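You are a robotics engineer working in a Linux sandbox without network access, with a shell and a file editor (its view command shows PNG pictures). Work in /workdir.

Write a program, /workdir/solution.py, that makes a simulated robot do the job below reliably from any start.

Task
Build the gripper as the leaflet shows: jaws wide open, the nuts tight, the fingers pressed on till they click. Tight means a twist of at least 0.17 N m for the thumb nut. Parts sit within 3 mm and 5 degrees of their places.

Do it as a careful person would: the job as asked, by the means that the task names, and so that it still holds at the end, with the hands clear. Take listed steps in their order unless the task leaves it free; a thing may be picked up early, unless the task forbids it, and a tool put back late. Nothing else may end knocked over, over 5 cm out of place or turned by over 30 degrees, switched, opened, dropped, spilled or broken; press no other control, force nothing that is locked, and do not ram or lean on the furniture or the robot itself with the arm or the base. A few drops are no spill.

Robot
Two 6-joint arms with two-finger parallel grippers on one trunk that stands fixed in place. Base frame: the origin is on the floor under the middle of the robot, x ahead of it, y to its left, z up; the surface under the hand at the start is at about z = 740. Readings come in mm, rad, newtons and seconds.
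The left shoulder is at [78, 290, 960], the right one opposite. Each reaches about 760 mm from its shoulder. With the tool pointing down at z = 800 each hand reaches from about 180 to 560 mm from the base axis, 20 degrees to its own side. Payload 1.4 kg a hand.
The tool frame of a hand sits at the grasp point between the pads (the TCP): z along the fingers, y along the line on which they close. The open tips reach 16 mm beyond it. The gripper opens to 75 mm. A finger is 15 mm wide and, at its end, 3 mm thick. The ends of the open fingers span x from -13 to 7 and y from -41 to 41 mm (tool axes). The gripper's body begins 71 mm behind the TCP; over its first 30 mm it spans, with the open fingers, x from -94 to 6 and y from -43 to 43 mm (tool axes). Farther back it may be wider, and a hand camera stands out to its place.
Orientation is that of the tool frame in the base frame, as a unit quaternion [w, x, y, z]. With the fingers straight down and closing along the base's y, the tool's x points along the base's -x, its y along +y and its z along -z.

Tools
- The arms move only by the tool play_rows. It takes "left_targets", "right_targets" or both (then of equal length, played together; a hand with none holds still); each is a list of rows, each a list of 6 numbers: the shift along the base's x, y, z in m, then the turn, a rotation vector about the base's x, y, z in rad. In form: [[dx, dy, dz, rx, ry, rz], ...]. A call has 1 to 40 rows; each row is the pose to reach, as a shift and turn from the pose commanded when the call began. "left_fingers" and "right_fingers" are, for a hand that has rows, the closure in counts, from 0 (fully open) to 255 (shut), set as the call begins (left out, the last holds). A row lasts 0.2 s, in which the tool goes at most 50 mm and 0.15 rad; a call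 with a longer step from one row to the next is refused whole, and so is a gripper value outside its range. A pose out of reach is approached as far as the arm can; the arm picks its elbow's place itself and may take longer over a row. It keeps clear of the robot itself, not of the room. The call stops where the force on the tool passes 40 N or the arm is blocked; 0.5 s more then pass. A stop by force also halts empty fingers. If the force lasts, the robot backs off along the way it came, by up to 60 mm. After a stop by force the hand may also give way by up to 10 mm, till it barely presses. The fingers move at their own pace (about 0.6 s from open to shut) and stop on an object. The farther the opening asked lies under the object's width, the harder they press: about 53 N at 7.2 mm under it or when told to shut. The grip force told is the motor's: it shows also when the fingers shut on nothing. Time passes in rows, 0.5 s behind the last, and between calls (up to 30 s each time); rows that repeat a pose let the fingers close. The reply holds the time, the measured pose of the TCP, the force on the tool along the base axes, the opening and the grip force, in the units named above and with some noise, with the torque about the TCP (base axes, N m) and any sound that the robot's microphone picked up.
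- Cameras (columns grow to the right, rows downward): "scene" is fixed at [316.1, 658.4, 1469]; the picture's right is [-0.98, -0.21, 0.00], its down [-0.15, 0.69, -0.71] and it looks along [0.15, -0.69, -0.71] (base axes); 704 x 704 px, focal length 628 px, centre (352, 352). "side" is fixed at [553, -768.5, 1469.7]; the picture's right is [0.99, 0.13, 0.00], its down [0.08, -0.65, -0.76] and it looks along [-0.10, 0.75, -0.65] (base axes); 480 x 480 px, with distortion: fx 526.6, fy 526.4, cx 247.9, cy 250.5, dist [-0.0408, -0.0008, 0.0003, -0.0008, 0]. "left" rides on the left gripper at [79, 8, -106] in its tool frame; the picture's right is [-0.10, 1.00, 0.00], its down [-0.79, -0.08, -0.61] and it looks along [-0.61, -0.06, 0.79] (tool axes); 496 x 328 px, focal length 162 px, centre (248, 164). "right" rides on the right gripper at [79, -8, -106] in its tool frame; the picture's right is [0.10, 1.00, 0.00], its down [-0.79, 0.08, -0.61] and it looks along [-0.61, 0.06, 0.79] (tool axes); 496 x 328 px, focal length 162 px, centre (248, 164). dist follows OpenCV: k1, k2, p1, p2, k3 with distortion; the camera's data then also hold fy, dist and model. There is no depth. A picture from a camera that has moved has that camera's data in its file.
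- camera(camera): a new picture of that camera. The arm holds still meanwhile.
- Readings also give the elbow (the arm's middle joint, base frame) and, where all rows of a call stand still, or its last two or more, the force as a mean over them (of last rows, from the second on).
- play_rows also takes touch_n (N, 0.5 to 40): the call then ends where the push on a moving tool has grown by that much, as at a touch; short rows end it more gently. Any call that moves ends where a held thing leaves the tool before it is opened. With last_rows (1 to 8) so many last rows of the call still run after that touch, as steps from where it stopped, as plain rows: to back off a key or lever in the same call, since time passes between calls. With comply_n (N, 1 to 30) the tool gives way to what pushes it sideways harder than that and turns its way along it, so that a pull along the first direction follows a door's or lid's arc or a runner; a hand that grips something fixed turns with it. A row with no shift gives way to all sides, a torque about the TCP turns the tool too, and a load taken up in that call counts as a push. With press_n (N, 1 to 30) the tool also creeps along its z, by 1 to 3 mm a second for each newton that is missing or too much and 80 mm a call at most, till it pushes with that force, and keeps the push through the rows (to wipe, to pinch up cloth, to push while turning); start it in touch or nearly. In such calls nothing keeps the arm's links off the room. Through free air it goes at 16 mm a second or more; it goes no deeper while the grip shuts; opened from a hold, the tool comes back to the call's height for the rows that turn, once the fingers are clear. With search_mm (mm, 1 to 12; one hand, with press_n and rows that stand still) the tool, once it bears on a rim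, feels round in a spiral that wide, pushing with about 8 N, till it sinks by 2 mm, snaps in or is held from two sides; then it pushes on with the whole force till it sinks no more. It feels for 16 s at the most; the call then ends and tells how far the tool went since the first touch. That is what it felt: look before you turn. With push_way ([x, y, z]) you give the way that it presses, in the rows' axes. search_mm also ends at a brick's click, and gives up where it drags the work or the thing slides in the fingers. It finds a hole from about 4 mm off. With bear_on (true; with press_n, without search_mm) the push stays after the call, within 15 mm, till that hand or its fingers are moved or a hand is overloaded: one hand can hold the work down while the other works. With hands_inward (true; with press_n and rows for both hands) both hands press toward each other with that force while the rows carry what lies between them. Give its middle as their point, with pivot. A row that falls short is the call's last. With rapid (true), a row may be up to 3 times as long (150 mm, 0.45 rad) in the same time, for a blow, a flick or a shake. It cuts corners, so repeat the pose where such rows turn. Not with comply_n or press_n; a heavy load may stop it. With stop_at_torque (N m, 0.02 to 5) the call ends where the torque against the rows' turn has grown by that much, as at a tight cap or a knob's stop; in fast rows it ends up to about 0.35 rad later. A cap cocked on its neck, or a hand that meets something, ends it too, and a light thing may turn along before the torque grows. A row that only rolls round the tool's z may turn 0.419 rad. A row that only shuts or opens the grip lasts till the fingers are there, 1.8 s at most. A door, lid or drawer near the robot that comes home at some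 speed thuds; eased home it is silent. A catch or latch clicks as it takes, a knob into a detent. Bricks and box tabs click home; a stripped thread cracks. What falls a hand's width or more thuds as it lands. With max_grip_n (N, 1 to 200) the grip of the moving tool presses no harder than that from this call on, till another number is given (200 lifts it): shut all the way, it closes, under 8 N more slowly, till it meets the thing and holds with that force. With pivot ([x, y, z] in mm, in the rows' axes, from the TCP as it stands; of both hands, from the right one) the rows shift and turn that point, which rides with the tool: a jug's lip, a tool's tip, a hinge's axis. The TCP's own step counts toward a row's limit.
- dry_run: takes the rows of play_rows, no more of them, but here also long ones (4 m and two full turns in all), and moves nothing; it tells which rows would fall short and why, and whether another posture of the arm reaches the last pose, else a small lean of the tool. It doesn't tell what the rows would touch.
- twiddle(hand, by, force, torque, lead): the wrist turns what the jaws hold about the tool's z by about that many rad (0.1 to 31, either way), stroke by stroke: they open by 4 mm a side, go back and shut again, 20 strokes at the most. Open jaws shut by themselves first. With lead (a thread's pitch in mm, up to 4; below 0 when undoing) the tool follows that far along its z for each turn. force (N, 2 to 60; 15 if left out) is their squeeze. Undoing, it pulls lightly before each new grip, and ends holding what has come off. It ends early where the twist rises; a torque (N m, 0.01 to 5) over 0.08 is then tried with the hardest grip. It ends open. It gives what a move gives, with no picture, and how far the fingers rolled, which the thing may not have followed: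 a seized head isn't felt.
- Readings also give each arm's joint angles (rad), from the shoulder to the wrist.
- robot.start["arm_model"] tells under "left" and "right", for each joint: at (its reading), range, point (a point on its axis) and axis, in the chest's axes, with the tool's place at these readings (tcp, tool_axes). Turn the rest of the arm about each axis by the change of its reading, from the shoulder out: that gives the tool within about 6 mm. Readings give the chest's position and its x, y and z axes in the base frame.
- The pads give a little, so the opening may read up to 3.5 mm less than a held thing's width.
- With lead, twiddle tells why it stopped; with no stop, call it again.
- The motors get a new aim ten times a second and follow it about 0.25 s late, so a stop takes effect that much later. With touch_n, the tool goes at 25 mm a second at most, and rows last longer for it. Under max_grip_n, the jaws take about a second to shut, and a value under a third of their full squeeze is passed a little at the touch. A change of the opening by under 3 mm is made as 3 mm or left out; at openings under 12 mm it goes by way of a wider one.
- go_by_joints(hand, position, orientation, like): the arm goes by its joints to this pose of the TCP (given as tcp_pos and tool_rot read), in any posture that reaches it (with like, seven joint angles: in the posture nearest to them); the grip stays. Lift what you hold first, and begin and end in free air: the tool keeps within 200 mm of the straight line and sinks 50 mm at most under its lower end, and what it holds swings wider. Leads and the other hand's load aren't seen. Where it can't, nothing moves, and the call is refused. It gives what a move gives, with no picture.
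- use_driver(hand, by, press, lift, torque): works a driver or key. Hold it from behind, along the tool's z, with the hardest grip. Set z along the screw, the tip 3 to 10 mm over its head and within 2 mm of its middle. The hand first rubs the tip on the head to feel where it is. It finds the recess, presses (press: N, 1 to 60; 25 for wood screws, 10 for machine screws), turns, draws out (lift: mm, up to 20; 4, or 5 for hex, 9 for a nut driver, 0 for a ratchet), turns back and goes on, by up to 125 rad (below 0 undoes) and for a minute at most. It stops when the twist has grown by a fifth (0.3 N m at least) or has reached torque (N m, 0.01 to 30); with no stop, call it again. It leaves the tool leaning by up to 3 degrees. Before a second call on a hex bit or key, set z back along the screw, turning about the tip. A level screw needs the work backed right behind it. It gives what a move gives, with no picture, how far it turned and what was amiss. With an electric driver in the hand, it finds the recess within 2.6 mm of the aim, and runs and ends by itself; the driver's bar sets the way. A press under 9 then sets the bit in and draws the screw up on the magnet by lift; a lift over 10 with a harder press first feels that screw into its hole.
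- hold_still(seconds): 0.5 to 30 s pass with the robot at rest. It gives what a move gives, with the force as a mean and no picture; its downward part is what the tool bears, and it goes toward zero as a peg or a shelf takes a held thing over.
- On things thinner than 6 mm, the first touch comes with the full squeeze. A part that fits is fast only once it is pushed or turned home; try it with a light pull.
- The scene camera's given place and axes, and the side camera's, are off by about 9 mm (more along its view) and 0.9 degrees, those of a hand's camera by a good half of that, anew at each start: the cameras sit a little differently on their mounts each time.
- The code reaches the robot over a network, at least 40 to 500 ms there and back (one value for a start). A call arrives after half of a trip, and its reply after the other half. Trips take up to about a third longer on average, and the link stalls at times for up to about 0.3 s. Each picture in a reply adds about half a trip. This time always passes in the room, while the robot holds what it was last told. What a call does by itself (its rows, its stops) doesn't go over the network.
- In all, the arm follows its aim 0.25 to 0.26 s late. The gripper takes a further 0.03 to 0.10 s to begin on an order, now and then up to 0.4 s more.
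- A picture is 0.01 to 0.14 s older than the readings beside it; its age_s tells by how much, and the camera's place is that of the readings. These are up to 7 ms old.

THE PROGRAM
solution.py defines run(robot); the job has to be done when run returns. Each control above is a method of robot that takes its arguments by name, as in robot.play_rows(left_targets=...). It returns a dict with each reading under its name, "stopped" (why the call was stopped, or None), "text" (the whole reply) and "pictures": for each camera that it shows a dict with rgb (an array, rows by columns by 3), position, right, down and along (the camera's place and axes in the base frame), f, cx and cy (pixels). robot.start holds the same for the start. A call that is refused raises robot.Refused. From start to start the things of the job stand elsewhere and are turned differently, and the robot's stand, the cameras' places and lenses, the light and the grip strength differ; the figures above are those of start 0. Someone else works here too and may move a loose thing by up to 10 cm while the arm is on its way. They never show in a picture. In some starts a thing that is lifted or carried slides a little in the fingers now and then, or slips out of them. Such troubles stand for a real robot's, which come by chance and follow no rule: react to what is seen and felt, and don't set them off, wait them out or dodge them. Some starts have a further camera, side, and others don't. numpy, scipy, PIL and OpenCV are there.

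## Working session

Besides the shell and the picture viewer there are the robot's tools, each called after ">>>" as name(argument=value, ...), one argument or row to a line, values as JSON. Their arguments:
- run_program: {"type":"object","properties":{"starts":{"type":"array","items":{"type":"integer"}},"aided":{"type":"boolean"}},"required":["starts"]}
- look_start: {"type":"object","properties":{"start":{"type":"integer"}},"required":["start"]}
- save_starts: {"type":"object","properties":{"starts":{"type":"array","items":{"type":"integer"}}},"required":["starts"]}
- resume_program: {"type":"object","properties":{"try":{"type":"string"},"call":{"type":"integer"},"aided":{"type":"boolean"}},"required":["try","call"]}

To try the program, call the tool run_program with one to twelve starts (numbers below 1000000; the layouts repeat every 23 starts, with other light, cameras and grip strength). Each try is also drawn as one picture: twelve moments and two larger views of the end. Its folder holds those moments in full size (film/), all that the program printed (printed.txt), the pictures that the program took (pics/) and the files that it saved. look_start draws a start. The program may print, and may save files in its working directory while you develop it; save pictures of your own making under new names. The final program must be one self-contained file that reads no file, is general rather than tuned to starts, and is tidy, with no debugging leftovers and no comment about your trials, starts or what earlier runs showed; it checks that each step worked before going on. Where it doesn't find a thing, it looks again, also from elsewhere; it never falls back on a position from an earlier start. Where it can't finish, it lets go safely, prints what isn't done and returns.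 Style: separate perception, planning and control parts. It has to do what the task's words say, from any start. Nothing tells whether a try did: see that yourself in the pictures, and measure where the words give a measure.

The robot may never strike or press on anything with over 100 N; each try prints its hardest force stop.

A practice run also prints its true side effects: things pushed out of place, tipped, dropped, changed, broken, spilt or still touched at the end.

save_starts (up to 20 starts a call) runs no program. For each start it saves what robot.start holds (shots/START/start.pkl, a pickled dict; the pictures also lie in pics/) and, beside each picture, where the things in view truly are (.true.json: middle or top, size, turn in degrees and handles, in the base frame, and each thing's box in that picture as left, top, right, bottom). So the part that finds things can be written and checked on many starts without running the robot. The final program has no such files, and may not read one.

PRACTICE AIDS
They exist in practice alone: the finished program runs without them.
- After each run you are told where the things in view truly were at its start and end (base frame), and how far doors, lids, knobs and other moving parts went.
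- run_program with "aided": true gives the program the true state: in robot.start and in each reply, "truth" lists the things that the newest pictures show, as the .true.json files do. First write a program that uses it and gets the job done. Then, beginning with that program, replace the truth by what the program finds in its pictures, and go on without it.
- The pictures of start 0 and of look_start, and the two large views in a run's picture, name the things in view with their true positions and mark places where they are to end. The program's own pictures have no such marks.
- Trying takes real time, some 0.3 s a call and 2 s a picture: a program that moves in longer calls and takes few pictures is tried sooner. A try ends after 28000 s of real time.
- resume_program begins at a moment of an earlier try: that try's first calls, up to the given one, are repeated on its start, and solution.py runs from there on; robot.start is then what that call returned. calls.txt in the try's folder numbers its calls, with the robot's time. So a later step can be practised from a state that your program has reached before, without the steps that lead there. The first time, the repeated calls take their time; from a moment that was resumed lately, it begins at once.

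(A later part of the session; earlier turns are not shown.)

```bash
cd /workdir && cat src/70_skills.py
```

```text
# ======================================================================================
# Control, part 2: looking, picking, putting down and dragging.
# ======================================================================================

CALIBRATION_VIEWS = [(230, 0, 0, 0), (200, 0, 60, 0), (200, 0, -60, 0), (170, 30, 0, 20), (170, 30, 0, -20), (170, 0, 0, 0)]
SEARCH_PLACES = [(x, y) for x in (330, 480, 640) for y in (0, 220, -220, 440, -440)]
PAD_GIVE = 1.4
PALM_WEIGHT = 6.2  # N; the other parts weigh next to nothing


class Trouble(Exception):
    """A step did not work out; the table has to be looked at anew."""


class Replan(Exception):
    """A close look showed that the plan for a step does not fit."""


class Load:
    """A part in a hand, with its pose in the tool frame."""

    def __init__(self, arm, part, frame):
        self.arm, self.part, self.pose, self.width = arm, part, frame, arm.opening
        self.has_slid = False
        self.entry = 0.0  # the height over its seat under which it has entered

    def body(self):
        return self.part.shape, self.arm.tool() @ self.pose

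    def points(self):
        return apply(self.pose, self.part.shape.edges[::4, :3])

    def grip(self):
        return Grip(inverse(self.pose), self.width + PAD_GIVE, 0)

    def tool_for(self, frame):
        return frame @ inverse(self.pose)

    def slipped_out(self):
        return self.arm.opening < self.width - 3


class Handler:
    """Both arms, what they know of the table, and the part that one of them holds."""

    def __init__(self, robot):
        self.robot = robot
        self.arms = [Arm(robot, name) for name in SIDES]
        self.arms[0].partner, self.arms[1].partner = self.arms[::-1]
        self.world = World(self.arms)
        self.load, self.scene_correction, self.palm_misses = None, np.eye(4), 0

    def terrain(self, *without):
        return self.world.terrain(self.load.part) if self.load else self.world.terrain(*without)

    def check(self, done, arm):
        if arm.popped:
            arm.popped = False
            for finger in sorted(self.world.on_palm("finger"), key=lambda finger: gap(self.world.palm @ finger.pose, arm.tool()))[:1]:
                finger.fast, finger.efforts = False, 0
                raise Trouble("a finger has come off its catch")
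        if self.load and self.load.slipped_out():
            raise Trouble(f"the {self.load.part.kind} slipped out")
        if not done:
            raise Trouble(arm.stopped or "a pose was out of reach")

    def path_to(self, arm, goal):
        if arm.partner.tool()[0, 3] > 230:
            self.park(arm.partner)
        arm.get_in_step()
        return transit(arm, self.terrain(), goal, *([self.load.points()] if self.load else []))

    def travel(self, arm, tool, opening=None):
        path = self.path_to(arm, arm.solve(tool))
        self.check(arm.follow(path + path[-1:], opening), arm)

    def hover(self, arm, tool, opening=None):
        """Go to a pose in free air and land on it precisely."""
        path = arm.descent(tool, 0)
        if not path:
            raise Replan
        self.check(arm.land(tool, lead_in=self.path_to(arm, path[0]), opening=opening), arm)
        log("hover", displacement(tool, arm.tool()) * (1, 1, 1, 57, 57, 57))
        if arm.weight:
            return
        if norm(displacement(tool, arm.tool())[:3]) > 26:
            raise Trouble("the hand did not get where it was sent")
        arm.learn_friction(tool)

    def rise(self, arm):
        self.check(arm.follow(arm.line(raised(arm.tool(), HOVER), step=20)), arm)

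    def park(self, arm):
        for _ in range(3):
            if arm.tool()[0, 3] > 200:
                arm.get_in_step()
                arm.follow(transit(arm, self.terrain(), arm.solve(tool_at(arm.side, (170, 525 * arm.side, 950)))), WIDEST)

    def view(self, arm, point, *wishes):
        """A picture of a point by the arm's camera, or None if it has no viewpoint for that."""
        tool = viewpoint(arm, self.terrain(), point, *wishes)
        if tool is None:
            return None
        self.travel(arm, tool, WIDEST)
        return arm.picture()

    def scene(self):
        for arm in self.arms:
            self.park(arm)
        data = self.robot.camera(camera="scene")["pictures"]["scene"]
        picture = Picture(data, self.scene_correction @ camera_pose(data))
        leaflet = find_leaflet(picture)
        if leaflet is not None:
            self.world.leaflet = leaflet
        return picture

    def calibrate(self, arm, views):
        """Look at the palm from several sides. Tells how many of the pictures showed it."""
        seen = 0
        for distance, *angles in views:
            picture = self.view(arm, self.world.palm[:3, 3] + DECK * UP, distance, *np.array(angles) * DEG)
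            seen += picture is not None and self.world.see_palm(arm, picture) is not None
            keep("calib", picture, arm, self.world.bodies())
        log("errors", arm.name, seen, arm.errors * np.r_[[1000] * 6, 1, 1, 1, 57, 57, 57], self.world.calibration.state[:3])
        return seen

    def views_of(self, point, distance):
        """Pictures of a point from three sides."""
        arm = min(self.arms, key=lambda arm: norm(point - shoulder(arm.side)))
        return filter(None, (self.view(arm, point, distance, 0, roll) for roll in (0, 1.4, -1.4)))

    def sweep(self, near=None):
        """Pictures of the whole table by the hands' cameras, beginning near a place."""
        for place in sorted(SEARCH_PLACES, key=lambda place: -place[1] if near is None else norm(near[:2] - place)):
            picture = self.view(self.arms[int(place[1] < 0)], np.r_[place, TABLE_Z], 240)
            if picture is not None:
                yield picture

    def see_closely(self, arm, part):
        """The part's pose as the hand's camera shows it, and the camera's place. The neighbours are seen too."""
        picture, expected = arm.picture(), part.pose
        if part.kind == "palm":
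            return self.see_palm(arm, picture), picture.camera[:3, 3]
        if part in self.world.fitted:
            palm = self.see_palm(arm, picture)
            fit = self.world.see_fitted(picture, palm, part)
            if fit.share > 0.3 and fit.likeness < 0.15:
                self.world.lose(part, (palm @ part.pose)[:3, 3])
                raise Trouble(f"the {part.kind} is not at its place")
            return palm @ fit.pose, picture.camera[:3, 3]
        if part.perched and gap(part.pose, self.world.palm) < 130:
            self.world.see_palm(arm, picture, [(part.shape, part.pose)])
        fit = self.world.see_loose(picture)[part]
        keep("part", picture, arm, self.world.bodies())
        if fit is None:
            self.world.forget(part)
            if self.world.known(part.kind) < COUNTS[part.kind]:
                self.world.missing[part.kind] = expected[:3, 3]
            raise Replan
        log("part", part.kind, fit.agreement, fit.samples, fit.detail, displacement(expected, fit.pose) * (1, 1, 1, 57, 57, 57))
        return fit.pose, picture.camera[:3, 3]

    def see_palm(self, arm, picture):
        palm = self.world.see_palm(arm, picture, [self.load.body()] if self.load else [])
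        self.palm_misses = 0 if palm is not None else self.palm_misses + 1
        if palm is None:
            keep("nopalm", picture, arm, self.world.bodies())
            raise Trouble("the palm is not seen")
        return palm

    def see_load(self, picture):
        """Refine the pose of the part in the jaws; if it seems to have slid, search more widely. Tells whether it was seen well."""
        load, tool = self.load, self.load.arm.tool()
        pads, offset = tool @ pose(PAD_CENTRE), inverse(pose(PAD_CENTRE)) @ load.pose
        body, small = [(load.part.shape, offset)], load.part.kind in ("wheel", "pinion", "nut", "pad")
        fit = fit_pose(picture, body, pads, spread((1.2, 0.25, 0.4 if small else 1.5), (0.3, 1.0, 0.3)), reaches=(3, 2, 2))
        log("load", fit.agreement, fit.samples, fit.detail, untwist(inverse(pads) @ fit.pose) * (1, 1, 1, 57, 57, 57))
        if not fit.good(0.75):
            slid = find_slid(picture, body, pads, fit, small and not load.part.perched)
            change = untwist(inverse(pads) @ slid.pose)
            far = norm(change[:3]) > 4.5 or norm(change[3:]) > 4 * DEG
            log("slid?", slid.agreement, slid.samples, change * (1, 1, 1, 57, 57, 57))
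            if slid.good(max(0.75, fit.agreement + (0.22 if far else 0.1))):
                fit, load.has_slid = slid, load.has_slid or far
        if fit.good(0.7):
            load.pose = inverse(tool) @ fit.pose @ offset
        return fit.good(0.55)

    def surround(self, arm, part, grip, frame, eye):
        """Bring the open jaws around a part. Gives its pose: where the tips meet the table, that tells its depth better than the picture."""
        lowest = apply(frame @ grip.tool, JAW_POINTS)[:, 2].min() - frame[2, 3] + (part.pose[2, 3] - TABLE_Z if part in self.world.loose else np.inf)
        touches, drift = lowest < 2.5, np.zeros(3)
        for _ in range(4):
            target = frame @ grip.tool
            self.check(arm.land(shifted(target, -drift), clear=14, beyond=arm.overtravel() * touches, opening=grip.width + 14), arm)
            miss = displacement(target, arm.tool())[:3]
            drift += 0.6 * np.clip(miss, -3, 3) * (1, 1, not touches)
            if touches and abs(miss[2] + lowest) < 7:
                sight = apply(frame, part.shape.middle) - eye
                frame = shifted(frame, sight * (miss[2] + lowest) / sight[2])
            off = target[:3, :3].T @ displacement(frame @ grip.tool, arm.tool())[:3]
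            log("landed", miss, off, arm.force)
            if abs(off[1]) < 3 and norm(off[::2]) < 2.2:
                break
        if norm(off) > 7:
            raise Trouble(f"the jaws did not get around the {part.kind}")
        return frame

    def take(self, part, move):
        """Shut the jaws on a part."""
        arm, grip = move.arm, move.grip
        loose = part in self.world.loose
        if loose:
            part.pose = move.start
        arm.shunned.append(move.start @ grip.tool)
        self.hover(arm, raised(move.start @ grip.tool, HOVER), WIDEST)
        frame, eye = self.see_closely(arm, part)
        if part.kind == "palm" and frame[:3, 0] @ move.start[:3, 0] < 0:
            frame = frame @ HALF_TURN
        if gap(frame, move.start) > 25 or loose and np.isinf(grip_costs(arm, self.terrain(part), [part.pose], [grip], 12, TABLE_TILT, 1 + 2 * part.perched)):
            arm.shunned.pop()
            raise Replan
        frame = self.surround(arm, part, grip, frame, eye)
        offset = untwist(inverse(frame @ grip.tool) @ arm.tool()) * (1, 0, 1, 0, 1, 0)
        arm.set_jaws(0, max_grip_n=200)
        log("closed", arm.opening, grip.width)
        if abs(arm.opening + PAD_GIVE - grip.width) > 3 + 3 * part.perched:
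            if loose:
                self.world.lose(part, part.middle())
            raise Trouble(f"the jaws did not shut on the {part.kind} as they should")
        arm.shunned.pop()
        self.load = Load(arm, part, inverse(grip.tool @ twist(offset)))
        if part.kind == "palm":
            arm.weight = arm.pushing = PALM_WEIGHT
            self.check(arm.push(0), arm)
        if loose:
            self.world.loose.remove(part)

    def let_go(self):
        load, self.load = self.load, None
        load.arm.weight = 0
        load.arm.relax()
        load.arm.set_jaws(load.width + 9)
        self.rise(load.arm)

    def put_down(self, goal):
        load, arm, part = self.load, self.load.arm, self.load.part
        self.hover(arm, raised(load.tool_for(goal), 35))
        picture = arm.picture()
        if part.kind != "palm" and self.see_load(picture):
            self.world.see_loose(picture, [load.body()])
        keep("load", picture, arm, self.world.bodies() + [load.body()])
        if self.terrain().clearance(goal[None], part.shape.edges[:, :3], 6)[0] < -2:
            raise Trouble("the spot is not free")
        target = load.tool_for(goal)
        if load.has_slid and not np.isfinite(grip_costs(arm, self.terrain(), [goal], [load.grip()], 6, TABLE_TILT, 2.5)):
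            load.has_slid = False
            raise Trouble(f"the {part.kind} has slid in the jaws")
        self.check(arm.land(target, beyond=0.7 * arm.overtravel()), arm)
        log("put", displacement(goal, load.body()[1]) * (1, 1, 1, 57, 57, 57), arm.force)
        part.lay(pose(load.body()[1][:3, 3], goal[:3, :3]))
        if part.kind == "palm":
            self.world.calibration.move_palm(part.pose)
        else:
            self.world.loose.append(part)
        self.let_go()

    def drag(self, part, plan):
        """Draw a part that no grip reaches towards the robot, with the shut jaws lightly pressed down behind or on it."""
        arm, expected = plan.arm, part.pose
        self.hover(arm, raised(plan.tool, 45), 36)
        frame, _ = self.see_closely(arm, part)
        plan = plan_drag([arm], self.terrain(part), part)
        if plan is None or gap(frame, expected) > 25:
            raise Replan
        self.hover(arm, raised(plan.tool, 25), 0)
        self.check(arm.land(plan.tool, clear=10, beyond=0.7 * arm.overtravel()), arm)
        log("hook", displacement(plan.tool, arm.tool()) * (1, 1, 1, 57, 57, 57), arm.force)
        path = arm.line(shifted(plan.tool, plan.shift), plan.tool, step=4)
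        self.check(arm.follow(path, pushes=[3] * len(path)), arm)
        log("dragged", displacement(shifted(plan.tool, plan.shift), arm.tool()) * (1, 1, 1, 57, 57, 57), arm.force)
        part.pose = shifted(part.pose, 0.85 * plan.shift)
        self.check(arm.follow(arm.line(raised(shifted(arm.tool(), -0.1 * plan.shift), 20), step=10)), arm)
        self.hover(arm, raised(arm.tool(), 30), WIDEST)
        self.see_closely(arm, part)
```

```bash
cd /workdir && cat src/50_world.py; cat dev.py; cat t33.py
```

```text
# ======================================================================================
# Perception, part 3: what is known of the table, and how far off the arms' readings are.
# ======================================================================================

ARM_ERRORS = np.r_[np.array([15, 15, 15, 40, 40, 40]) / 1000, 3, 3, 3, np.ones(3) * 1.5 * DEG]
ARM_NOISE = np.r_[np.array([1.2, 1.2, 1.2, 2, 2, 2]) / 1000, 0.25, 0.25, 0.25, np.ones(3) * 0.1 * DEG]


def fit_mount(arm):
    """Find the true place of a hand's camera from its view of the hand's own jaws."""
    data = arm.robot.camera(camera=arm.name)["pictures"][arm.name]
    picture, bodies = Picture(data, arm.mount), hand_bodies(arm.side, arm.opening)
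    axes = np.eye(6)
    axes[:3, :3], axes[:3, 3:] = arm.mount[:3, :3], np.cross(np.eye(3), arm.mount[:3, 3])
    prior = axes @ spread((3, 3, 6), 0.35) @ axes.T
    tries = [fit_pose(picture, bodies, pose(arm.mount[:3, 2] * depth), prior, search=16, reaches=(8, 5, 3)) for depth in range(-12, 13, 6)]
    fit = fit_pose(picture, bodies, max(tries, key=lambda fit: fit.agreement).pose, prior, reaches=(3, 3))
    log("mount", arm.name, fit.agreement, untwist(fit.pose) * (1, 1, 1, 57, 57, 57))
    return inverse(fit.pose) @ arm.mount


class Calibration:
    """A Kalman filter over the palm's place on the table (x, y, turn) and the errors of both arms."""

    def __init__(self, arms):
        self.slices = {arm: slice(3 + 12 * i, 15 + 12 * i) for i, arm in enumerate(arms)}
        self.state = np.zeros(3 + 12 * len(arms))
        self.covariance = np.diag(np.r_[np.zeros(3), np.tile(ARM_ERRORS, len(arms))] ** 2)

    def palm(self, state=None):
        x, y, turn = (self.state if state is None else state)[:3]
        return pose((x, y, TABLE_Z), rot_z(turn))

    def move_palm(self, frame):
        """Take the palm to be at about this pose, with no trust in it."""
        self.state[:3] = *frame[:2, 3], heading(frame[:, 0])
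        self.covariance[:3], self.covariance[:, :3] = 0, 0
        self.unsettle(40)

    def unsettle(self, shift):
        """The palm may have been pushed by about so many mm."""
        self.covariance[:3, :3] += np.diag([shift, shift, shift / 80]) ** 2

    def update(self, arm, seen, covariance):
        """Take in the palm's pose in the frame of the arm's camera."""
        def miss(state):
            return untwist(inverse(arm.tool(state[self.slices[arm]]) @ arm.mount @ seen) @ self.palm(state))

        state = self.state
        for _ in range(2):
            now = miss(state)
            slope = np.array([miss(state + step) - now for step in 1e-4 * np.eye(len(state))]).T / 1e-4
            wobble = slope[:, self.slices[arm]] * ARM_NOISE
            total = slope @ self.covariance @ slope.T + wobble @ wobble.T + 4 * covariance
            gain = self.covariance @ slope.T @ np.linalg.inv(total)
            news = now + slope @ (self.state - state)
            state = self.state - gain @ news
        surprise = news @ np.linalg.solve(total, news)
        if surprise < 40:
            self.state, self.covariance = state, self.covariance - gain @ slope @ self.covariance
            for each, part in self.slices.items():
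                each.errors = state[part]
        return surprise


class Part:
    """A part of the kit. Its pose is in the base frame while it is loose, and in the palm's once it is fitted."""

    def __init__(self, kind, frame, perched=False):
        self.kind, self.pose, self.shape = kind, frame, SHAPES[kind]
        self.perched = perched  # it lies on or against something
        self.missed = False  # the last look or grip at its place did not find it
        self.fast = kind not in ("nut", "finger", "pad")  # once fitted, it needs no more pressing or turning
        self.efforts = self.trials = 0  # strokes or pushes that it has had at its place, and attempts to tighten it

    def middle(self):
        return apply(self.pose, self.shape.middle)

    def overlaps(self, other):
        core = self.shape.middle + (self.shape.high - self.shape.low) * np.array(list(itertools.product((-0.3, 0, 0.3), repeat=3)))
        local = apply(inverse(other.pose) @ self.pose, core)
        return ((local > other.shape.low) & (local < other.shape.high)).all(1).mean() > 0.25

    def rest(self):
        """The index of the way in which it lies, and the turn of its own frame with which it lies so."""
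        def unlike(index, turn):
            lying = RESTS[self.kind][index][0]
            tilt = norm((self.pose @ turn)[2, :3] - lying[2, :3])
            return round(tilt + abs(apply(lying, self.shape.middle)[2] - self.middle()[2]) / 100, 3)

        return min(itertools.product(range(len(RESTS[self.kind])), SYMMETRIES[self.kind]), key=lambda pair: unlike(*pair))

    def lay(self, frame):
        """Take it to lie on the table as near to this pose as it can."""
        self.pose, self.perched = frame, False
        index, turn = self.rest()
        lying = RESTS[self.kind][index][0] @ inverse(turn)
        self.pose = pose((*self.middle()[:2], 0), rot_z(heading((frame @ inverse(lying))[:, 0]))) @ lying
        return self


class World:
    def __init__(self, arms):
        self.calibration = Calibration(arms)
        self.loose, self.fitted, self.stand, self.leaflet = [], [], None, None
        self.missing = {}  # for each kind of which a part has to be looked for: where it was last
        self.strayed = set()  # kinds of which a part has fallen, so that it may lie any way up
        self.phantoms = []  # poses at which a perched part was found and then not confirmed

    @property
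    def palm(self):
        return self.calibration.palm()

    def on_palm(self, kind):
        return [part for part in self.fitted if part.kind == kind]

    def assembly(self, kinds=tuple(SHAPES)):
        return [(PALM, np.eye(4))] + [(part.shape, part.pose) for part in self.fitted if part.kind in kinds]

    def bodies(self, *without):
        palm = self.palm
        built = [(PALM, palm)] + [(part.shape, palm @ part.pose) for part in self.fitted if part not in without]
        loose = [(part.shape, part.pose) for part in self.loose if part not in without]
        return built * all(part.kind != "palm" for part in without) + loose + [(STAND, self.stand)] * (self.stand is not None)

    def terrain(self, *without, reserved=()):
        return Terrain(self.bodies(*without) + list(reserved) + [(LEAFLET, self.leaflet)] * (self.leaflet is not None))

    def open_places(self, kind):
        """The places for a kind of part, in the palm's frame, that are still empty."""
        if kind in BEARERS:
            bearer, offset = BEARERS[kind]
            places = [part.pose @ offset for part in self.on_palm(bearer)]
        else:
            places = PLACES[kind]
        return [place for place in places if all(gap(part.pose, place) > 20 for part in self.on_palm(kind))]

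    def see_palm(self, arm, picture, others=()):
        """The palm's pose as this picture shows it, or None. It also refines the calibration."""
        def hidden_by(frame, firm):
            return list(others) + [(part.shape, frame @ part.pose) for part in self.fitted if part.kind not in firm]

        palm, firm = self.palm, ("wheel", "keeper")
        fit = fit_pose(picture, self.assembly(firm), palm, spread(3, 1), hidden_by(palm, firm), search=10, reaches=(5, 3, 2), tries=2)
        if not fit.good(0.72, 50):
            found = find_palm(picture, self.assembly(), others, near=palm).pose
            fit = max(fit, fit_pose(picture, self.assembly(firm), found, spread(3, 1), hidden_by(found, firm)), key=lambda fit: fit.agreement)
        if not fit.good(0.55 if gap(fit.pose, palm) < 6 else 0.62, 50):
            return None
        fit = fit_pose(picture, self.assembly(firm[:1]), fit.pose, spread(1.5, 0.7), hidden_by(fit.pose, firm[:1]), reaches=(2, 2))
        seen = inverse(picture.camera) @ fit.pose
        if self.calibration.update(arm, seen, fit.covariance) >= 40:
            self.calibration.move_palm(fit.pose)
            self.calibration.update(arm, seen, fit.covariance)
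        picture.camera, picture.hand = arm.tool() @ arm.mount, hand_bodies(arm.side, arm.opening, arm.tool())
        log("palm", arm.name, round(fit.agreement, 2), fit.samples, untwist(inverse(self.palm) @ picture.camera @ seen) * (1, 1, 1, 57, 57, 57))
        return picture.camera @ seen

    def lay(self, part, frame):
        """Take a loose part to lie near this pose: on the table or, if it is a keeper, on the stand's rails."""
        part.lay(frame)
        if part.kind == "keeper" and self.stand is not None:
            local = inverse(self.stand) @ part.pose
            if abs(local[0, 3]) < 18 and abs(local[1, 3]) < 48 and abs(wrap(heading(local[:, 0]), HALF)) < 0.4:
                part.pose[2, 3] = TABLE_Z + STAND_HEIGHT
        return part

    def see_lying(self, picture, part, others):
        """Fit a loose part near its known place; None unless it is there."""
        index, _ = part.rest()
        scale = picture.f / max(apply(inverse(picture.camera), part.middle())[2], 1)
        others = self.bodies(part) + list(others)
        if scale < (0.7 if part.perched else 1 / COARSEST) or look_at(picture, part.shape, part.pose, others)[0] < 0.5:
            return None
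        doubt = on_table(part.pose, 10, 5 if part.kind == "keeper" else 2, 0.5, 8 if RESTS[part.kind][index][1] else 0.01)
        if part.perched:
            doubt = on_table(part.pose, 6, 5, 8, 8)
        fit = fit_pose(picture, [(part.shape, np.eye(4))], part.pose, doubt, others, search=min(24, 22 * scale), reaches=(6, 4, 2), tries=3)
        for seed in rivals(part.kind, fit.pose, part.kind in self.strayed) * (not part.perched):
            rival = fit_pose(picture, [(part.shape, np.eye(4))], seed, on_table(seed, 6, 2, 0.5, 8), others, reaches=(4, 3, 2))
            fit = rival if rival.good(fit.agreement + 0.05 * (part.kind == "pad")) else fit
        likeness = look_at(picture, part.shape, fit.pose, others)[1]
        part.missed = not fit.good(0.6) or likeness < 0.3
        if part.missed:
            log("missed", part.kind, part.middle(), fit.agreement, fit.samples, likeness)
            if likeness < 0.15 and scale > 0.6:
                self.forget(part)
            return None
        if part.kind == "nut" and part.kind in self.strayed and index < 2 and not part.perched and scale > 0.75:
            fit = settle_way_up(picture, fit, others)
        if part.perched:
            part.pose = fit.pose
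        else:
            self.lay(part, fit.pose)
        return fit

    def forget(self, part):
        if part in self.loose:
            self.loose.remove(part)
            self.phantoms += [part.pose] * part.perched

    def lose(self, part, place):
        """The part has fallen, or is not as it was thought to be."""
        self.fitted, self.loose = ([each for each in parts if each is not part] for parts in (self.fitted, self.loose))
        self.missing[part.kind] = place
        self.strayed.add(part.kind)

    def known_bodies(self):
        return [body for body in self.bodies() if not any(part.missed and body[1] is part.pose for part in self.loose)]

    def known(self, kind):
        return sum(part.kind == kind and not part.missed for part in self.loose + self.fitted)

    def see_loose(self, picture, others=()):
        """Bring the loose parts up to date with a picture. Gives the fits of the known parts that it shows."""
        fits = {part: self.see_lying(picture, part, others) for part in list(self.loose)}
        habit = {kind: 0.03 if kind in self.strayed else 0.15 for kind in COUNTS}
        for kinds in ([kind for kind in COUNTS if kind != "pad"], ["pad"]):
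            for kind, fit in find_parts(picture, self.known_bodies() + [(PALM_SURROUND, self.palm)] + list(others), kinds, habit):
                part = self.lay(Part(kind, fit.pose), fit.pose)
                self.add(part, [each for each in fits if fits[each]])
                fits[part] = fit
            self.merge_twins(fits)
            self.place_stand()
        return fits

    def merge_twins(self, fits):
        """Two parts of a kind at one place are one part; the better fit stays."""
        ranked = sorted(self.loose, key=lambda part: -fits[part].agreement if fits.get(part) else 0)
        for better, worse in itertools.combinations(ranked, 2):
            if better.kind == worse.kind and better in self.loose and worse in self.loose and worse.overlaps(better):
                log("twin", worse.kind, worse.middle())
                self.loose.remove(worse)
                fits[worse] = None

    def see_perched(self, picture, kind):
        fit = find_perched(picture, self.known_bodies(), kind, self.phantoms[-3:])
        if fit:
            log("perched", kind, fit.agreement, fit.samples, fit.detail, fit.pose[2, :3])
            self.add(Part(kind, fit.pose, perched=True), [part for part in self.loose if not part.missed])

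    def add(self, new, confirmed):
        """Take in a part that was found; it replaces one of its kind that cannot be where it was thought to be."""
        kin = [part for part in self.loose if part.kind == new.kind]
        complete = len(kin) + len(self.on_palm(new.kind)) >= COUNTS[new.kind]
        doubtful = [part for part in kin if part not in confirmed and (gap(part.pose, new.pose) < 30 or complete and part.missed)]
        log("found", new.kind, new.rest()[0], new.middle(), len(doubtful))
        if doubtful:
            self.loose.remove(min(doubtful, key=lambda part: gap(part.pose, new.pose)))
        self.loose.append(new)

    def place_stand(self):
        """The stand is under the two keepers as long as they lie side by side."""
        keepers = [part for part in self.loose if part.kind == "keeper" and not part.perched]
        if len(keepers) == 2 and abs(gap(keepers[0].pose, keepers[1].pose) - 2 * STAND_OFFSET) < 6:
            across = keepers[1].middle() - keepers[0].middle()
            self.stand = pose((*(keepers[0].middle() + across / 2)[:2], TABLE_Z), rot_z(heading(across) + math.pi / 2))
            for keeper in keepers:
                keeper.pose[2, 3] = TABLE_Z + STAND_HEIGHT

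    def see_fitted(self, picture, palm, part, others=(), slack=1.0, search=True):
        """Fit a part on the palm near its known place; the fit's pose is in the palm's frame."""
        doubt = {"pinion": spread(0.15 * slack, (0.1, 0.1, 8)), "rack": spread((3, 0.4 * slack, 0.2 * slack), (0.3, 0.2, 0.3)),
                 "finger": spread((2, 0.7 * slack, 0.7 * slack), slack), "nut": spread((0.4, 0.4, 0.8 * slack), 0.4 * slack),
                 "pad": spread((0.8, 0.8, 1.3 * slack), 0.4 * slack)}.get(part.kind, spread(0.4 * slack, 0.4 * slack))
        others = [(PALM, palm)] + [(each.shape, palm @ each.pose) for each in self.fitted if each is not part] + list(others)
        fit = fit_pose(picture, [(part.shape, np.eye(4))], palm @ part.pose, doubt, others,
                       search={"rack": 14, "pad": 12}.get(part.kind, 0) * search, reaches=(4, 3, 2), tries=3)
        fit.share, fit.likeness = look_at(picture, part.shape, fit.pose, others)
        fit.pose = inverse(palm) @ fit.pose
        log("fitted", part.kind, fit.agreement, fit.samples, fit.share, fit.likeness, untwist(inverse(part.pose) @ fit.pose) * (1, 1, 1, 57, 57, 57))
        return fit

    def rack_of(self, part):
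        """The rack with which a fitted part slides, or None."""
        side = part.pose[1, 3] if part.kind == "rack" else part.pose[0, 3] * (part.kind in BEARERS)
        return next((rack for rack in self.on_palm("rack") if rack.pose[1, 3] * side > 0), None)

    def slide_rack(self, rack, travel):
        offset = np.array([np.sign(rack.pose[1, 3]) * travel - rack.pose[0, 3], 0, 0])
        for part in self.fitted:
            if self.rack_of(part) is rack:
                part.pose = shifted(part.pose, offset)

    def see_racks(self, picture, palm, others=()):
        """Find how far out the racks are. Where the keepers hide much of one, the other tells, for the pinion couples them."""
        seen = {}
        for rack in self.on_palm("rack"):
            group = [part for part in self.fitted if self.rack_of(part) is rack and part.fast and part.kind != "pad"]
            around = [(PALM, palm)] + [(part.shape, palm @ part.pose) for part in self.fitted if part not in group] + list(others)
            bodies = [(part.shape, np.eye(4) if part is rack else BEARERS["finger"][1]) for part in group]
            fit = fit_pose(picture, bodies, palm @ rack.pose, spread((3, 0.4, 0.2), (0.3, 0.2, 0.3)), around, search=14, reaches=(4, 3, 2), tries=3)
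            travel = travel_of(inverse(palm) @ fit.pose)
            log("rack", fit.agreement, fit.samples, travel)
            if fit.good(0.5, 30) and travel < RACK_STOP + 1.5:
                seen[rack] = fit.agreement, travel
        if seen:
            surest = max(seen.values())[1]
            for rack in self.on_palm("rack"):
                credible = rack in seen and (abs(seen[rack][1] - surest) < RACK_PLAY + 1.2 or not self.on_palm("keeper"))
                self.slide_rack(rack, seen[rack][1] if credible else np.clip(travel_of(rack.pose), surest - RACK_PLAY, surest + RACK_PLAY))


def travel_of(rack):
    """How far out a rack in the palm's frame is; the jaws are wide open at RACK_STOP."""
    return rack[0, 3] * np.sign(rack[1, 3])


import glob,pickle,json,sys
def source(upto='99',skip=()):
    return ''.join(open(f).read() for f in sorted(glob.glob('/workdir/src/[0-9]*.py')) if f.split('/')[-1][:2]<=upto and f.split('/')[-1][:2] not in skip)
for _f in sorted(glob.glob('/workdir/src/[0-9]*.py')): exec(compile(open(_f).read(),_f,'exec'))
np.set_printoptions(precision=2,suppress=True,linewidth=200)
def log(*a): print(*a)
import tools
from tools import sheet,bright,pics
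def given(p): return pose(p['position'],np.array([p['right'],p['down'],p['along']]).T)
def draw(pic,bodies,others=(),fx=4,box=None,pad=12,creases=True,gamma=.7):
    o=Outline(pic,bodies,others,creases)
    if box is None:
        px=np.concatenate([pic.project(apply(f,s.corners)) for s,f in bodies])
        H,W=pic.free.shape
        x0,y0=np.clip(px.min(0)-pad,0,[W-20,H-20]).astype(int);x1,y1=np.clip(px.max(0)+pad,[x0+20,y0+20],[W,H]).astype(int)
    else: x0,y0,x1,y1=box
    if fx>50: fx=fx/max(x1-x0,y1-y0)
    im=cv2.resize(bright(pic.rgb[y0:y1,x0:x1],gamma),None,fx=fx,fy=fx,interpolation=cv2.INTER_CUBIC)
    for p,c in zip(o.pixels,o.contour):
        u=((p-[x0,y0]+.5)*fx-.5)*16
        cv2.circle(im,(int(u[0]),int(u[1])),18,(255,255,255) if c else (0,0,255),-1,cv2.LINE_AA,4)
    return im
def keep(*a,**k): pass
def checkpoint(*a): pass
def rundir(run): return sorted(glob.glob(f'/workdir/runs/{run}*'))[-1] if not run.startswith('/') else run
class Shots:
    def __init__(s,run): s.S=pickle.load(open(rundir(run)+'/log.pkl','rb'))['shots']
    def __len__(s): return len(s.S)
    def __getitem__(s,i):
        d=dict(s.S[i]);d['rgb']=cv2.imdecode(d['png'],1);p=Picture(d,d['camera'])
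        if d['hand']: p.hand=hand_bodies(*d['hand'])
        d['pic']=p;d['B']=[(SH_[k],f) for k,f in d['bodies']];return d
shots=Shots
def calls(run): return pickle.load(open(rundir(run)+'/log.pkl','rb'))['log']
SH_=dict(SHAPES,stand=STAND)
class _Robot:
    class Refused(Exception): pass
class _Loader(pickle.Unpickler):
    def persistent_load(s,p): return _Robot if p[0]=='robot' else SH_[p[1]] if p[0]=='shape' else globals()[p[1]]
def state(run,n): return _Loader(open(f'{rundir(run)}/states/{n}.pkl','rb')).load()
def listing(w):
    print('palm',w.palm[:3,3],round(heading(w.palm[:,0])/DEG),'stand',None if w.stand is None else (w.stand[:3,3],round(heading(w.stand[:,0])/DEG)))
    for p in w.loose: print(' ',p.kind,p.middle(),p.rest()[0],round(heading(p.pose[:,0])/DEG),'missed'*int(p.missed),'perched'*int(p.perched))
# offline planner walk-through on saved layouts
from dev import *
import time,fake
def log(*a): pass
import dev;dev.log=log
def tilt(T): return round(math.degrees(math.acos(-T[2,2]*.99999)))
for i in map(int,sys.argv[1:]):
    r=fake.Fake(i);arms=[Arm(r,n) for n in SIDES];W=World(arms);t0=time.time();out=[]
    for k,p in pickle.load(open(f'v/lay{i}.pkl','rb')):
        if k=='palm': W.calibration.move_palm(p)
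        else: W.loose.append(Part(k,p if k!='keeper' else raised(p,749-p[2,3])))
    for p in W.loose: p.lay(p.pose)
    K=[p for p in W.loose if p.kind=='keeper'];W.stand=pose((*(K[0].pose[:2,3]+K[1].pose[:2,3])/2,740),K[0].pose[:3,:3])
    d=pickle.load(open(f'shots/{i}/start.pkl','rb'))['pictures']['scene'];W.leaflet=find_leaflet(Picture(d,camera_pose(d)))
    palm=Part('palm',W.palm)
    for n,(site,blk) in enumerate(sites(W)):
        if gap(site,W.palm)<1: out.append('stay');break
        T=W.terrain(palm,*blk)
        m=best_move(arms,T,palm,Goals([site,site@HALF_TURN]))
        if m:
            out.append(f'site#{n}{site[:2,3]}{heading(site[:,0])/DEG:.0f} {m.arm.name[0]}{tilt(m.start@m.grip.tool)}')
            for p in blk:
                mm=best_move(arms,W.terrain(p),p,Goals(resting_places(W.terrain(p,reserved=[(PALM,site)]),p.kind,[p.rest()[0]]).reshape(-1,4,4)))
                out.append('~'+p.kind[:3]+('' if mm else 'FAIL'))
                if mm: p.pose=mm.goal
            W.calibration.move_palm(site);break
    for kind in COUNTS:
        n=0
        while W.open_places(kind) and n<14:
            n+=1;seats=[W.palm@s for s in W.open_places(kind)];move=None
            parts=sorted((p for p in W.loose if p.kind==kind),key=lambda p:min(norm(p.middle()-shoulder(s)) for s in(1,-1))-1000*getattr(p,'relayed',0))
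            for part in parts:
                T=W.terrain(part)
                move,final=plan_move(arms,T,part,seats)
                if move: break
            if not move:
                if not parts: out.append('none '+kind);break
                part=parts[0];d=plan_drag(arms,W.terrain(part),part)
                if not d:
                    T=W.terrain(part);out.append(f'NO {kind} {part.middle()} stages {len(list(stages(arms,T,kind,seats)))} {[s[:2,3] for s in seats]}');break
                tip=apply(d.tool,JAW_TIP);out.append(f'DRAG{kind[:3]}[t{tilt(d.tool)} r{d.arm.solve(d.tool)[5]/DEG:.0f} b{norm((tip-part.middle())[:2]):.0f} z{tip[2]-740:.0f}]');part.pose=shifted(part.pose,d.shift*.9);continue
            out.append(f"{kind[0]}{'' if final else '>'}{move.arm.name[0].upper()}{tilt(move.start@move.grip.tool)}"+(f'(c{move.cost:.0f})' if move.cost>11 else '')+('' if final else f'/{tilt(move.goal@move.grip.tool)}'))
            if final: W.loose.remove(part);part.pose=inverse(W.palm)@move.goal;W.fitted.append(part)
            else: part.pose=move.goal;part.relayed=1
    print(i,' '.join(out),'%.0fs'%(time.time()-t0),flush=True)
```

```bash
cd /workdir && cat src/60_arm.py; grep -n "class Terrain" -A45 src/*.py | cut -d- -f3- | cut -c1-200
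```

```text
# ======================================================================================
# Control, part 1: one arm with soft, sticky joints, its hand and its camera.
# ======================================================================================

FRICTION = np.array([6, 25, 13, 13, 11, 12]) / 1000
SAG = np.array([0, 4, 3.5, 0, 0, 0]) / 1000
BACKLASH = np.array([2.5, 0, 0, 0, 2.5, 0]) / 1000
STIFFNESS = np.array([80, 80, 80, 12, 10, 10]) * 1000.0
RUN_UP = np.array([-18, 0, 0, 0, 36, -24]) / 1000
RUN_UP_HEIGHT = 24.0
WIDEST = 75.0
HARD_PUSH = 21.0  # N; beyond it the robot may drop its command unasked, which a call that stands still shows


class Arm:
    """Poses that go in and out are true ones: `errors` holds the offsets of the joints and of the tool."""

    def __init__(self, robot, name):
        self.robot, self.name, self.side = robot, name, SIDES[name]
        self.errors, self.direction, self.pushing = np.zeros(12), np.zeros(6), 0
        self.lead = {1: FRICTION - SAG, -1: -FRICTION - SAG}
        self.shunned = []  # tool poses at which a step has failed
        self.clicks, self.popped, self.weight = 0, False, 0.0
        self.read(robot.start)
        self.mount = inverse(self.tool()) @ camera_pose(robot.start["pictures"][name])
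        self.command, self.in_step, self.partner = self.tool(), False, None

    def read(self, reply):
        angles, side = reply[self.name + "_joint angles"], self.side
        rounded = np.array([-side * angles[0], angles[1], angles[3], angles[4], side * (angles[5] - math.pi / 2), -side * angles[6]])
        miss = reply[self.name + "_tcp_pos"] - forward(side, rounded)[:3, 3]
        self.joints = rounded + np.linalg.lstsq(jacobian(side, rounded)[:3], miss, rcond=0.05)[0]
        self.opening = reply[self.name + "_grip_width"]
        self.force = np.array(reply.get(self.name + "_mean force", reply[self.name + "_ft_force"]))
        self.torque = np.array(reply[self.name + "_ft_torque"])
        self.stopped = reply.get("stopped")
        for sound in str(reply.get("heard", "")).split(","):
            clicked = "snap" in sound or "click" in sound
            self.clicks, self.popped = self.clicks + clicked, "pop" in sound or self.popped and not clicked
        self.fell_short = "out of reach" in reply.get("text", "")

    def tool(self, errors=None):
        errors = self.errors if errors is None else errors
        return forward(self.side, self.joints + errors[:6] - BACKLASH * self.direction) @ twist(errors[6:])

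    def solve(self, tools):
        return backward(self.side, tools @ inverse(twist(self.errors[6:]))) - self.errors[:6]

    def place_of(self, joints):
        return forward(self.side, joints + self.errors[:6]) @ twist(self.errors[6:])

    def picture(self):
        tool = self.tool()
        picture = Picture(self.robot.camera(camera=self.name)["pictures"][self.name], tool @ self.mount, self)
        picture.hand = hand_bodies(self.side, self.opening, tool)
        return picture

    def deflection(self, joints, force, torque=(0, 0, 0)):
        """How far the joints' commands must lead for the tool to exert a force in N and a torque in N m."""
        return jacobian(self.side, joints).T @ np.r_[force, 1000 * np.asarray(torque)] / STIFFNESS

    def neutral(self):
        """The command under which the arm, with the weight that it carries, stays where it is."""
        return forward(self.side, self.joints - SAG + self.deflection(self.joints, self.weight * UP))

    def felt_command(self):
        """The command as the motors' load tells it, to within a centimetre or two."""
        return forward(self.side, self.joints - self.deflection(self.joints, self.force, self.torque))

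    def lose_step(self, command):
        """The robot has changed the command by itself, to about this one."""
        self.command = command
        self.in_step = self.partner.in_step = False

    def get_in_step(self):
        """In free air: give an absolute command, so that the command is known exactly again."""
        if not self.in_step:
            here = self.neutral()
            x, y, z, w = Rotation.from_matrix(here[:3, :3]).as_quat().tolist()
            try:
                self.read(self.robot.go_by_joints(hand=self.name, position=here[:3, 3].tolist(), orientation=[w, x, y, z]))
                self.command, self.in_step = here, True
            except self.robot.Refused:
                self.command = self.felt_command()

    def play(self, poses, opening=None, **options):
        """Send commanded poses as rows. Tells whether all of them were played."""
        rows, last, pace = [], self.command, 3 if options.get("rapid") else 1
        for goal in poses:
            step = displacement(last, goal)
            count = 1 + int(max(norm(step[:3]) / 48, norm(step[3:]) / 0.145) / pace)
            rows, last = rows + [blend(last, goal, (i + 1) / count) for i in range(count)], goal
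        if opening is not None:
            options[self.name + "_fingers"] = int(np.clip(round(255 * (1 - opening / WIDEST)), 0, 255))
        for first in range(0, len(rows), 40):
            chunk = rows[first:first + 40]
            options[self.name + "_targets"] = [(displacement(self.command, row) / (1000, 1000, 1000, 1, 1, 1)).tolist() for row in chunk]
            self.read(self.robot.play_rows(**options))
            self.command = chunk[-1]
            if self.stopped:
                self.lose_step(forward(self.side, self.joints))
                return False
            if self.fell_short or self.pushing > HARD_PUSH and gap(self.command, self.felt_command()) > 40:
                self.lose_step(self.felt_command())
                return False
        return True

    def follow(self, path, opening=None, pushes=None, **options):
        """Move the joints through a path, one row each; the commands lead by the friction and by the `pushes` in N."""
        last, lead, poses = self.resting(), -SAG, []
        for joints, push in zip(path, pushes or [0] * len(path)):
            moving = np.abs(joints - last) > 5e-4
            self.direction = np.where(moving, np.sign(joints - last), self.direction)
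            lead = np.where(moving, np.where(self.direction > 0, self.lead[1], self.lead[-1]), lead)
            poses.append(forward(self.side, joints + BACKLASH * self.direction + lead + self.deflection(joints, (self.weight - push) * UP)))
            last = joints
        done = self.play(poses, opening, **options)
        self.pushing = pushes[-1] if pushes and done else 0
        return done

    def line(self, target, start=None, step=35.0):
        """The joint path of a straight move."""
        start = self.tool() if start is None else start
        way = displacement(start, target)
        count = 1 + int(max(norm(way[:3]) / step, norm(way[3:]) / 0.11))
        return self.reachable([blend(start, target, (i + 1) / count) for i in range(count)])

    def reachable(self, tools):
        path = self.solve(np.array(tools))
        return [joints for joints, room in zip(path, leeway(path + self.errors[:6])) if room > -0.1]

    def descent(self, target, clear, beyond=0.0):
        """A joint path down onto a pose. All joints have a run-up, and from the height `clear` on it is straight."""
        heights = np.r_[np.linspace(clear + RUN_UP_HEIGHT, clear, 5), np.linspace(clear, -beyond, 2 + int((clear + beyond) / 6))[1:]]
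        path = self.solve(np.array([raised(target, height) for height in heights]))
        path += RUN_UP * ramp(heights, clear, clear + RUN_UP_HEIGHT)[:, None]
        return list(path[~np.isnan(path).any(1)])

    def land(self, target, clear=0.0, beyond=0.0, lead_in=None, opening=None):
        """Come down on a pose in one steady move, which lets the joints slide rather than stick and slip."""
        path = self.descent(target, clear, beyond)
        if lead_in is None:
            lift = max(0, target[2, 3] + clear - self.tool()[2, 3])
            above = raised(self.tool(), lift)
            lead_in = self.line(above, step=12) * int(lift > 2) + self.line(self.place_of(path[0]), above)
        return self.follow(lead_in + path + path[-1:], opening)

    def learn_friction(self, target):
        """After a landing in free air: take part of each joint's miss into its lead."""
        miss = np.clip(self.resting() - self.solve(target), -0.008, 0.008)
        for sign in (1, -1):
            self.lead[sign] = self.lead[sign] - 0.25 * np.nan_to_num(miss) * (self.direction == sign)

    def overtravel(self):
        """How far to aim beyond a contact to be sure of a light push in spite of the shoulder's friction."""
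        slopes = jacobian(self.side, self.joints)[:3]
        stiffness = norm(np.linalg.solve(slopes / STIFFNESS @ slopes.T, UP))
        return min(0.02 * norm(apply(self.tool(), -TOOL_OFFSET) - shoulder(self.side)), 7 / stiffness)

    def resting(self):
        return self.joints - BACKLASH * self.direction

    def push(self, force, joints=None, opening=None, **options):
        """Change the downward push to `force` in steps of 4 N, with the joints aimed at one place."""
        if self.pushing > HARD_PUSH and not self.play([self.command] * 2):
            self.pushing = 0
            return False
        pushes = list(np.linspace(self.pushing, force, 2 + int(abs(force - self.pushing) / 4))[1:]) + [force] * 2
        return self.follow([self.resting() if joints is None else joints] * len(pushes), opening, pushes, **options)

    def relax(self):
        """Bring the command back to where the arm rests; a sudden change would make the hand jump."""
        if self.pushing > 9:
            self.push(4)
        self.pushing = 0
        return self.play([blend(self.command, self.neutral(), share) for share in (0.25, 0.5, 0.75, 1)])

    def set_jaws(self, opening, **options):
        return self.play([self.command] * 3, opening, **options)


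src/20_shape.py:144:class Terrain:
    """A map of the heights of some bodies over the table, one cell a millimetre."""

    ORIGIN, SIZE = np.array([0.0, -800.0]), (1000, 1600)

    def __init__(self, bodies):
        heights = np.zeros(self.SIZE, np.uint16)
        for corners in sorted((apply(frame, corners) for shape, frame in bodies for corners, _ in shape.solids), key=lambda c: c[:, 2].max()):
            cells = np.rint(16 * (corners[:, :2] - self.ORIGIN)[:, ::-1]).astype(np.int32)
            cv2.fillConvexPoly(heights, cv2.convexHull(cells), int(max(2 * (corners[:, 2].max() - TABLE_Z), 0)), cv2.LINE_8, 4)
        self._grown = {0: heights}

    def room(self, places):
        """The distance from each place on the table to the nearest body."""
        cells = np.rint(places - self.ORIGIN).astype(int)
        return cv2.distanceTransform(np.uint8(self._grown[0] == 0), cv2.DIST_L2, 5)[cells[:, 0], cells[:, 1]]

    def clearance(self, tools, points, margin):
        """For each tool pose: the least height of the points over what lies within `margin` of them."""
        if margin not in self._grown:
            self._grown[margin] = grown(self._grown[0], margin)
        places = (tools[:, :3].astype(np.float32) @ np.c_[points, np.ones(len(points))].T.astype(np.float32))
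        x, y = (np.clip(places[:, i] - self.ORIGIN[i] + 0.5, 0, self.SIZE[i] - 1).astype(int) for i in (0, 1))
        return (places[:, 2] - TABLE_Z - 0.5 * self._grown[margin][x, y]).min(1)
```

```bash
cd /workdir && ls runs/028_start121/states | sort -n | tr '\n' ' '; grep -n -E "== |TROUBLE|Trouble|dragged|hook|REPLAN|checkpoint|^#" runs/028_start121/full.txt | sed -n '1,200p' | cut -c1-170 | tail -75; cat t73.py
```

```text
6.pkl 46.pkl 88.pkl 106.pkl 110.pkl 113.pkl 115.pkl 129.pkl 140.pkl 142.pkl 156.pkl 172.pkl 175.pkl 178.pkl 181.pkl 183.pkl 185.pkl 187.pkl 189.pkl 192.pkl 195.pkl 198.pkl 201.pkl 204.pkl 207.pkl 209.pkl 211.pkl 222.pkl 239.pkl 254.pkl 256.pkl 258.pkl 269.pkl 286.pkl 306.pkl 312.pkl 315.pkl 317.pkl 325.pkl 333.pkl 341.pkl 349.pkl 357.pkl 365.pkl 373.pkl 381.pkl 389.pkl 397.pkl 405.pkl 413.pkl 416.pkl 418.pkl 420.pkl 423.pkl 425.pkl 427.pkl 430.pkl 432.pkl 434.pkl 468: 850 dragged [-28.6   9.9  -4.2   0.5   6.3  -0.1] [-7.6  2.8  5.3]
473: 854 REPLAN
474: 854 -- checkpoint 325 ['keeper'] cpu 142
475: 854 == drag keeper right [ 610.2 -296.5  743. ] [33.7 12.5  0. ]
480: 882 hook [-0.3  0.7 -3.7 -0.1  0.   0. ] [-1.  -0.2  2. ]
481: 884 dragged [-29.4  10.5  -3.8   1.5   6.5  -0.2] [-8.5  1.2  5.2]
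485: 889 -- checkpoint 333 ['keeper'] cpu 159
486: 889 == drag keeper right [ 608.3 -310.9  743. ] [ 33.6 -13.    0. ]
491: 918 hook [-2.5 -0.2 -4.6 -0.1  0.5 -0.2] [-2.8  0.   4.4]
492: 921 dragged [-24.8  17.6  -5.5   2.7   5.6   1.9] [-7.   2.8  3.2]
496: 925 -- checkpoint 341 ['keeper'] cpu 173
497: 925 == drag keeper right [ 607.8 -309.7  743. ] [ 27.2 -23.6   0. ]
502: 947 hook [-2.   0.1 -4.5 -0.3  0.5 -0.1] [-1.4 -1.3  4.8]
503: 950 dragged [-26.3  19.   -5.7   2.7   5.8   1.9] [-8.1  3.2  4.6]
507: 954 -- checkpoint 349 ['keeper'] cpu 186
508: 954 == drag keeper right [ 607.9 -309.4  743. ] [ 27.2 -23.6   0. ]
513: 981 hook [-0.5  0.3 -4.4 -0.1  0.  -0. ] [-0.5 -1.   2.7]
514: 983 dragged [-25.2  19.1  -5.7   3.    5.4   2. ] [-6.4  3.5  3.8]
518: 988 -- checkpoint 357 ['keeper'] cpu 205
519: 988 == drag keeper right [ 607.7 -309.5  743. ] [ 27.2 -23.6   0. ]
524:1016 hook [ 0.3  0.6 -4.8 -0.1 -0.  -0.2] [0.1 0.3 2.9]
525:1018 dragged [-24.1  19.1  -5.8   3.    5.    2.1] [-7.   2.9  4.4]
529:1022 -- checkpoint 365 ['keeper'] cpu 222
530:1022 == drag keeper right [ 608.1 -309.6  743. ] [34.  11.7  0. ]
535:1053 hook [-0.  -0.3 -4.5  0.1  0.2 -0.1] [-0.6  0.7  3.6]
536:1055 dragged [-22.9  17.4  -5.8   2.6   5.1   1.9] [-7.7  2.2  1.9]
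540:1060 -- checkpoint 373 ['keeper'] cpu 236
541:1060 == drag keeper right [ 611.4 -311.4  743. ] [ 33.6 -13.    0. ]
546:1088 hook [ 0.4  1.1 -3.6 -0.1  0.2 -0.2] [-1.6  1.2  2.1]
547:1091 dragged [-28.9  -9.3  -4.5  -0.8   6.8  -1.8] [-8.9 -2.2  5.8]
551:1095 -- checkpoint 381 ['keeper'] cpu 249
552:1095 == drag keeper right [ 612.2 -312.2  743. ] [ 33.5 -13.1   0. ]
557:1119 hook [ 0.6  0.6 -3.5 -0.  -0.2 -0.1] [-1.1 -0.4  2.8]
558:1122 dragged [-28.8  10.7  -3.8   1.2   6.6  -0.1] [-8.8  2.5  5.6]
563:1126 REPLAN
564:1126 -- checkpoint 389 ['keeper'] cpu 264
565:1126 == drag keeper right [ 611.3 -303.6  743. ] [ 33.7 -12.5   0. ]
570:1154 hook [ 1.3 -0.3 -4.5  0.1 -0.1 -0.2] [-0.7 -2.3  3.7]
571:1157 dragged [-23.   18.8  -5.8   2.4   5.    1.9] [-7.1  3.   4.1]
575:1161 -- checkpoint 397 ['keeper'] cpu 281
576:1161 == drag keeper right [ 613.6 -311.4  743. ] [ 27.1 -23.7   0. ]
581:1185 hook [ 0.8 -0.3 -4.5 -0.1 -0.1 -0.2] [-0.7 -0.2  2.1]
582:1188 dragged [-22.8  17.9  -6.    2.7   4.9   1.9] [-7.5  2.7  5.1]
586:1193 -- checkpoint 405 ['keeper'] cpu 294
587:1193 == drag keeper right [ 615.2 -312.4  743. ] [ 27.1 -23.7   0. ]
592:1217 hook [ 3.7 -0.2 -0.8 -0.1 -0.6 -0.3] [-0.5 -0.6  2. ]
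593:1220 dragged [-3.4  4.5 -1.5  0.5  0.3  0.5] [-4.1  0.7  2.8]
597:1224 -- checkpoint 413 ['keeper'] cpu 309
598:1224 TROUBLE 
599:1224 PRINT Trouble with the keeper: the keeper cannot be reached
600:1224 -- checkpoint 413 ['keeper'] cpu 319
601:1240 -- checkpoint 416 ['keeper'] cpu 319
606:1245 -- checkpoint 418 ['keeper'] cpu 321
607:1245 == drag keeper right [ 640.3 -315.5  752. ] [-66.    1.8   0. ]
611:1262 REPLAN
612:1262 -- checkpoint 420 ['keeper'] cpu 331
613:1262 TROUBLE 
614:1262 PRINT Trouble with the keeper: the keeper cannot be reached
615:1262 -- checkpoint 420 ['keeper'] cpu 341
616:1278 -- checkpoint 423 ['keeper'] cpu 342
621:1283 -- checkpoint 425 ['keeper'] cpu 343
622:1283 == drag keeper right [ 640.3 -315.6  752. ] [-66.    1.8   0. ]
626:1302 REPLAN
627:1302 -- checkpoint 427 ['keeper'] cpu 356
628:1302 TROUBLE 
629:1302 PRINT Trouble with the keeper: the keeper cannot be reached
630:1302 -- checkpoint 427 ['keeper'] cpu 364
631:1315 -- checkpoint 430 ['keeper'] cpu 364
636:1320 -- checkpoint 432 ['keeper'] cpu 366
637:1320 == drag keeper right [ 640.3 -315.5  752. ] [-66.    1.8   0. ]
641:1337 REPLAN
642:1337 -- checkpoint 434 ['keeper'] cpu 376
643:1337 TROUBLE 
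644:1337 PRINT Trouble with the keeper: the keeper cannot be reached
645:1337 -- checkpoint 434 ['keeper'] cpu 382
from dev import *
import re
rows=[]
for run in sorted(glob.glob('/workdir/runs/02[2358]_*')):
    T=re.sub(r'np\.float(64|32)','',open(run+'/full.txt').read())
    for m in re.finditer(r'== drag (\w+) (\w+) \[([^\]]*)\] \[([^\]]*)\]((?:(?!==).)*)',T,flags=re.S):
        v=lambda s:np.array([float(x) for x in s.split()])
        mid,sh=v(m.group(3)),v(m.group(4));d=re.search(r'dragged \[([^\]]*)\] \[([^\]]*)\]',m.group(5))
        if not d: continue
        sw=wrap(heading(sh)-heading(shoulder(SIDES[m.group(2)])-mid))/DEG
        after=re.search(r'dragged.*?part \w+ \S+ \S+ \S+ \[([^\]]*)\]',m.group(5),flags=re.S)
        rows.append((abs(round(sw)),m.group(1),round(norm(sh)),round(reach_to(mid)),'lag',round(-v(d.group(1))[:3]@sh/norm(sh)),'Fz',v(d.group(2))[2],'part short by',after and round(-v(after.group(1))[:3]@sh/norm(sh)),run[-9:]))
rows.sort()
for r in rows[:12:2]+rows[12:-30:5]+rows[-30:]: print(*r)
print(len(rows))
```

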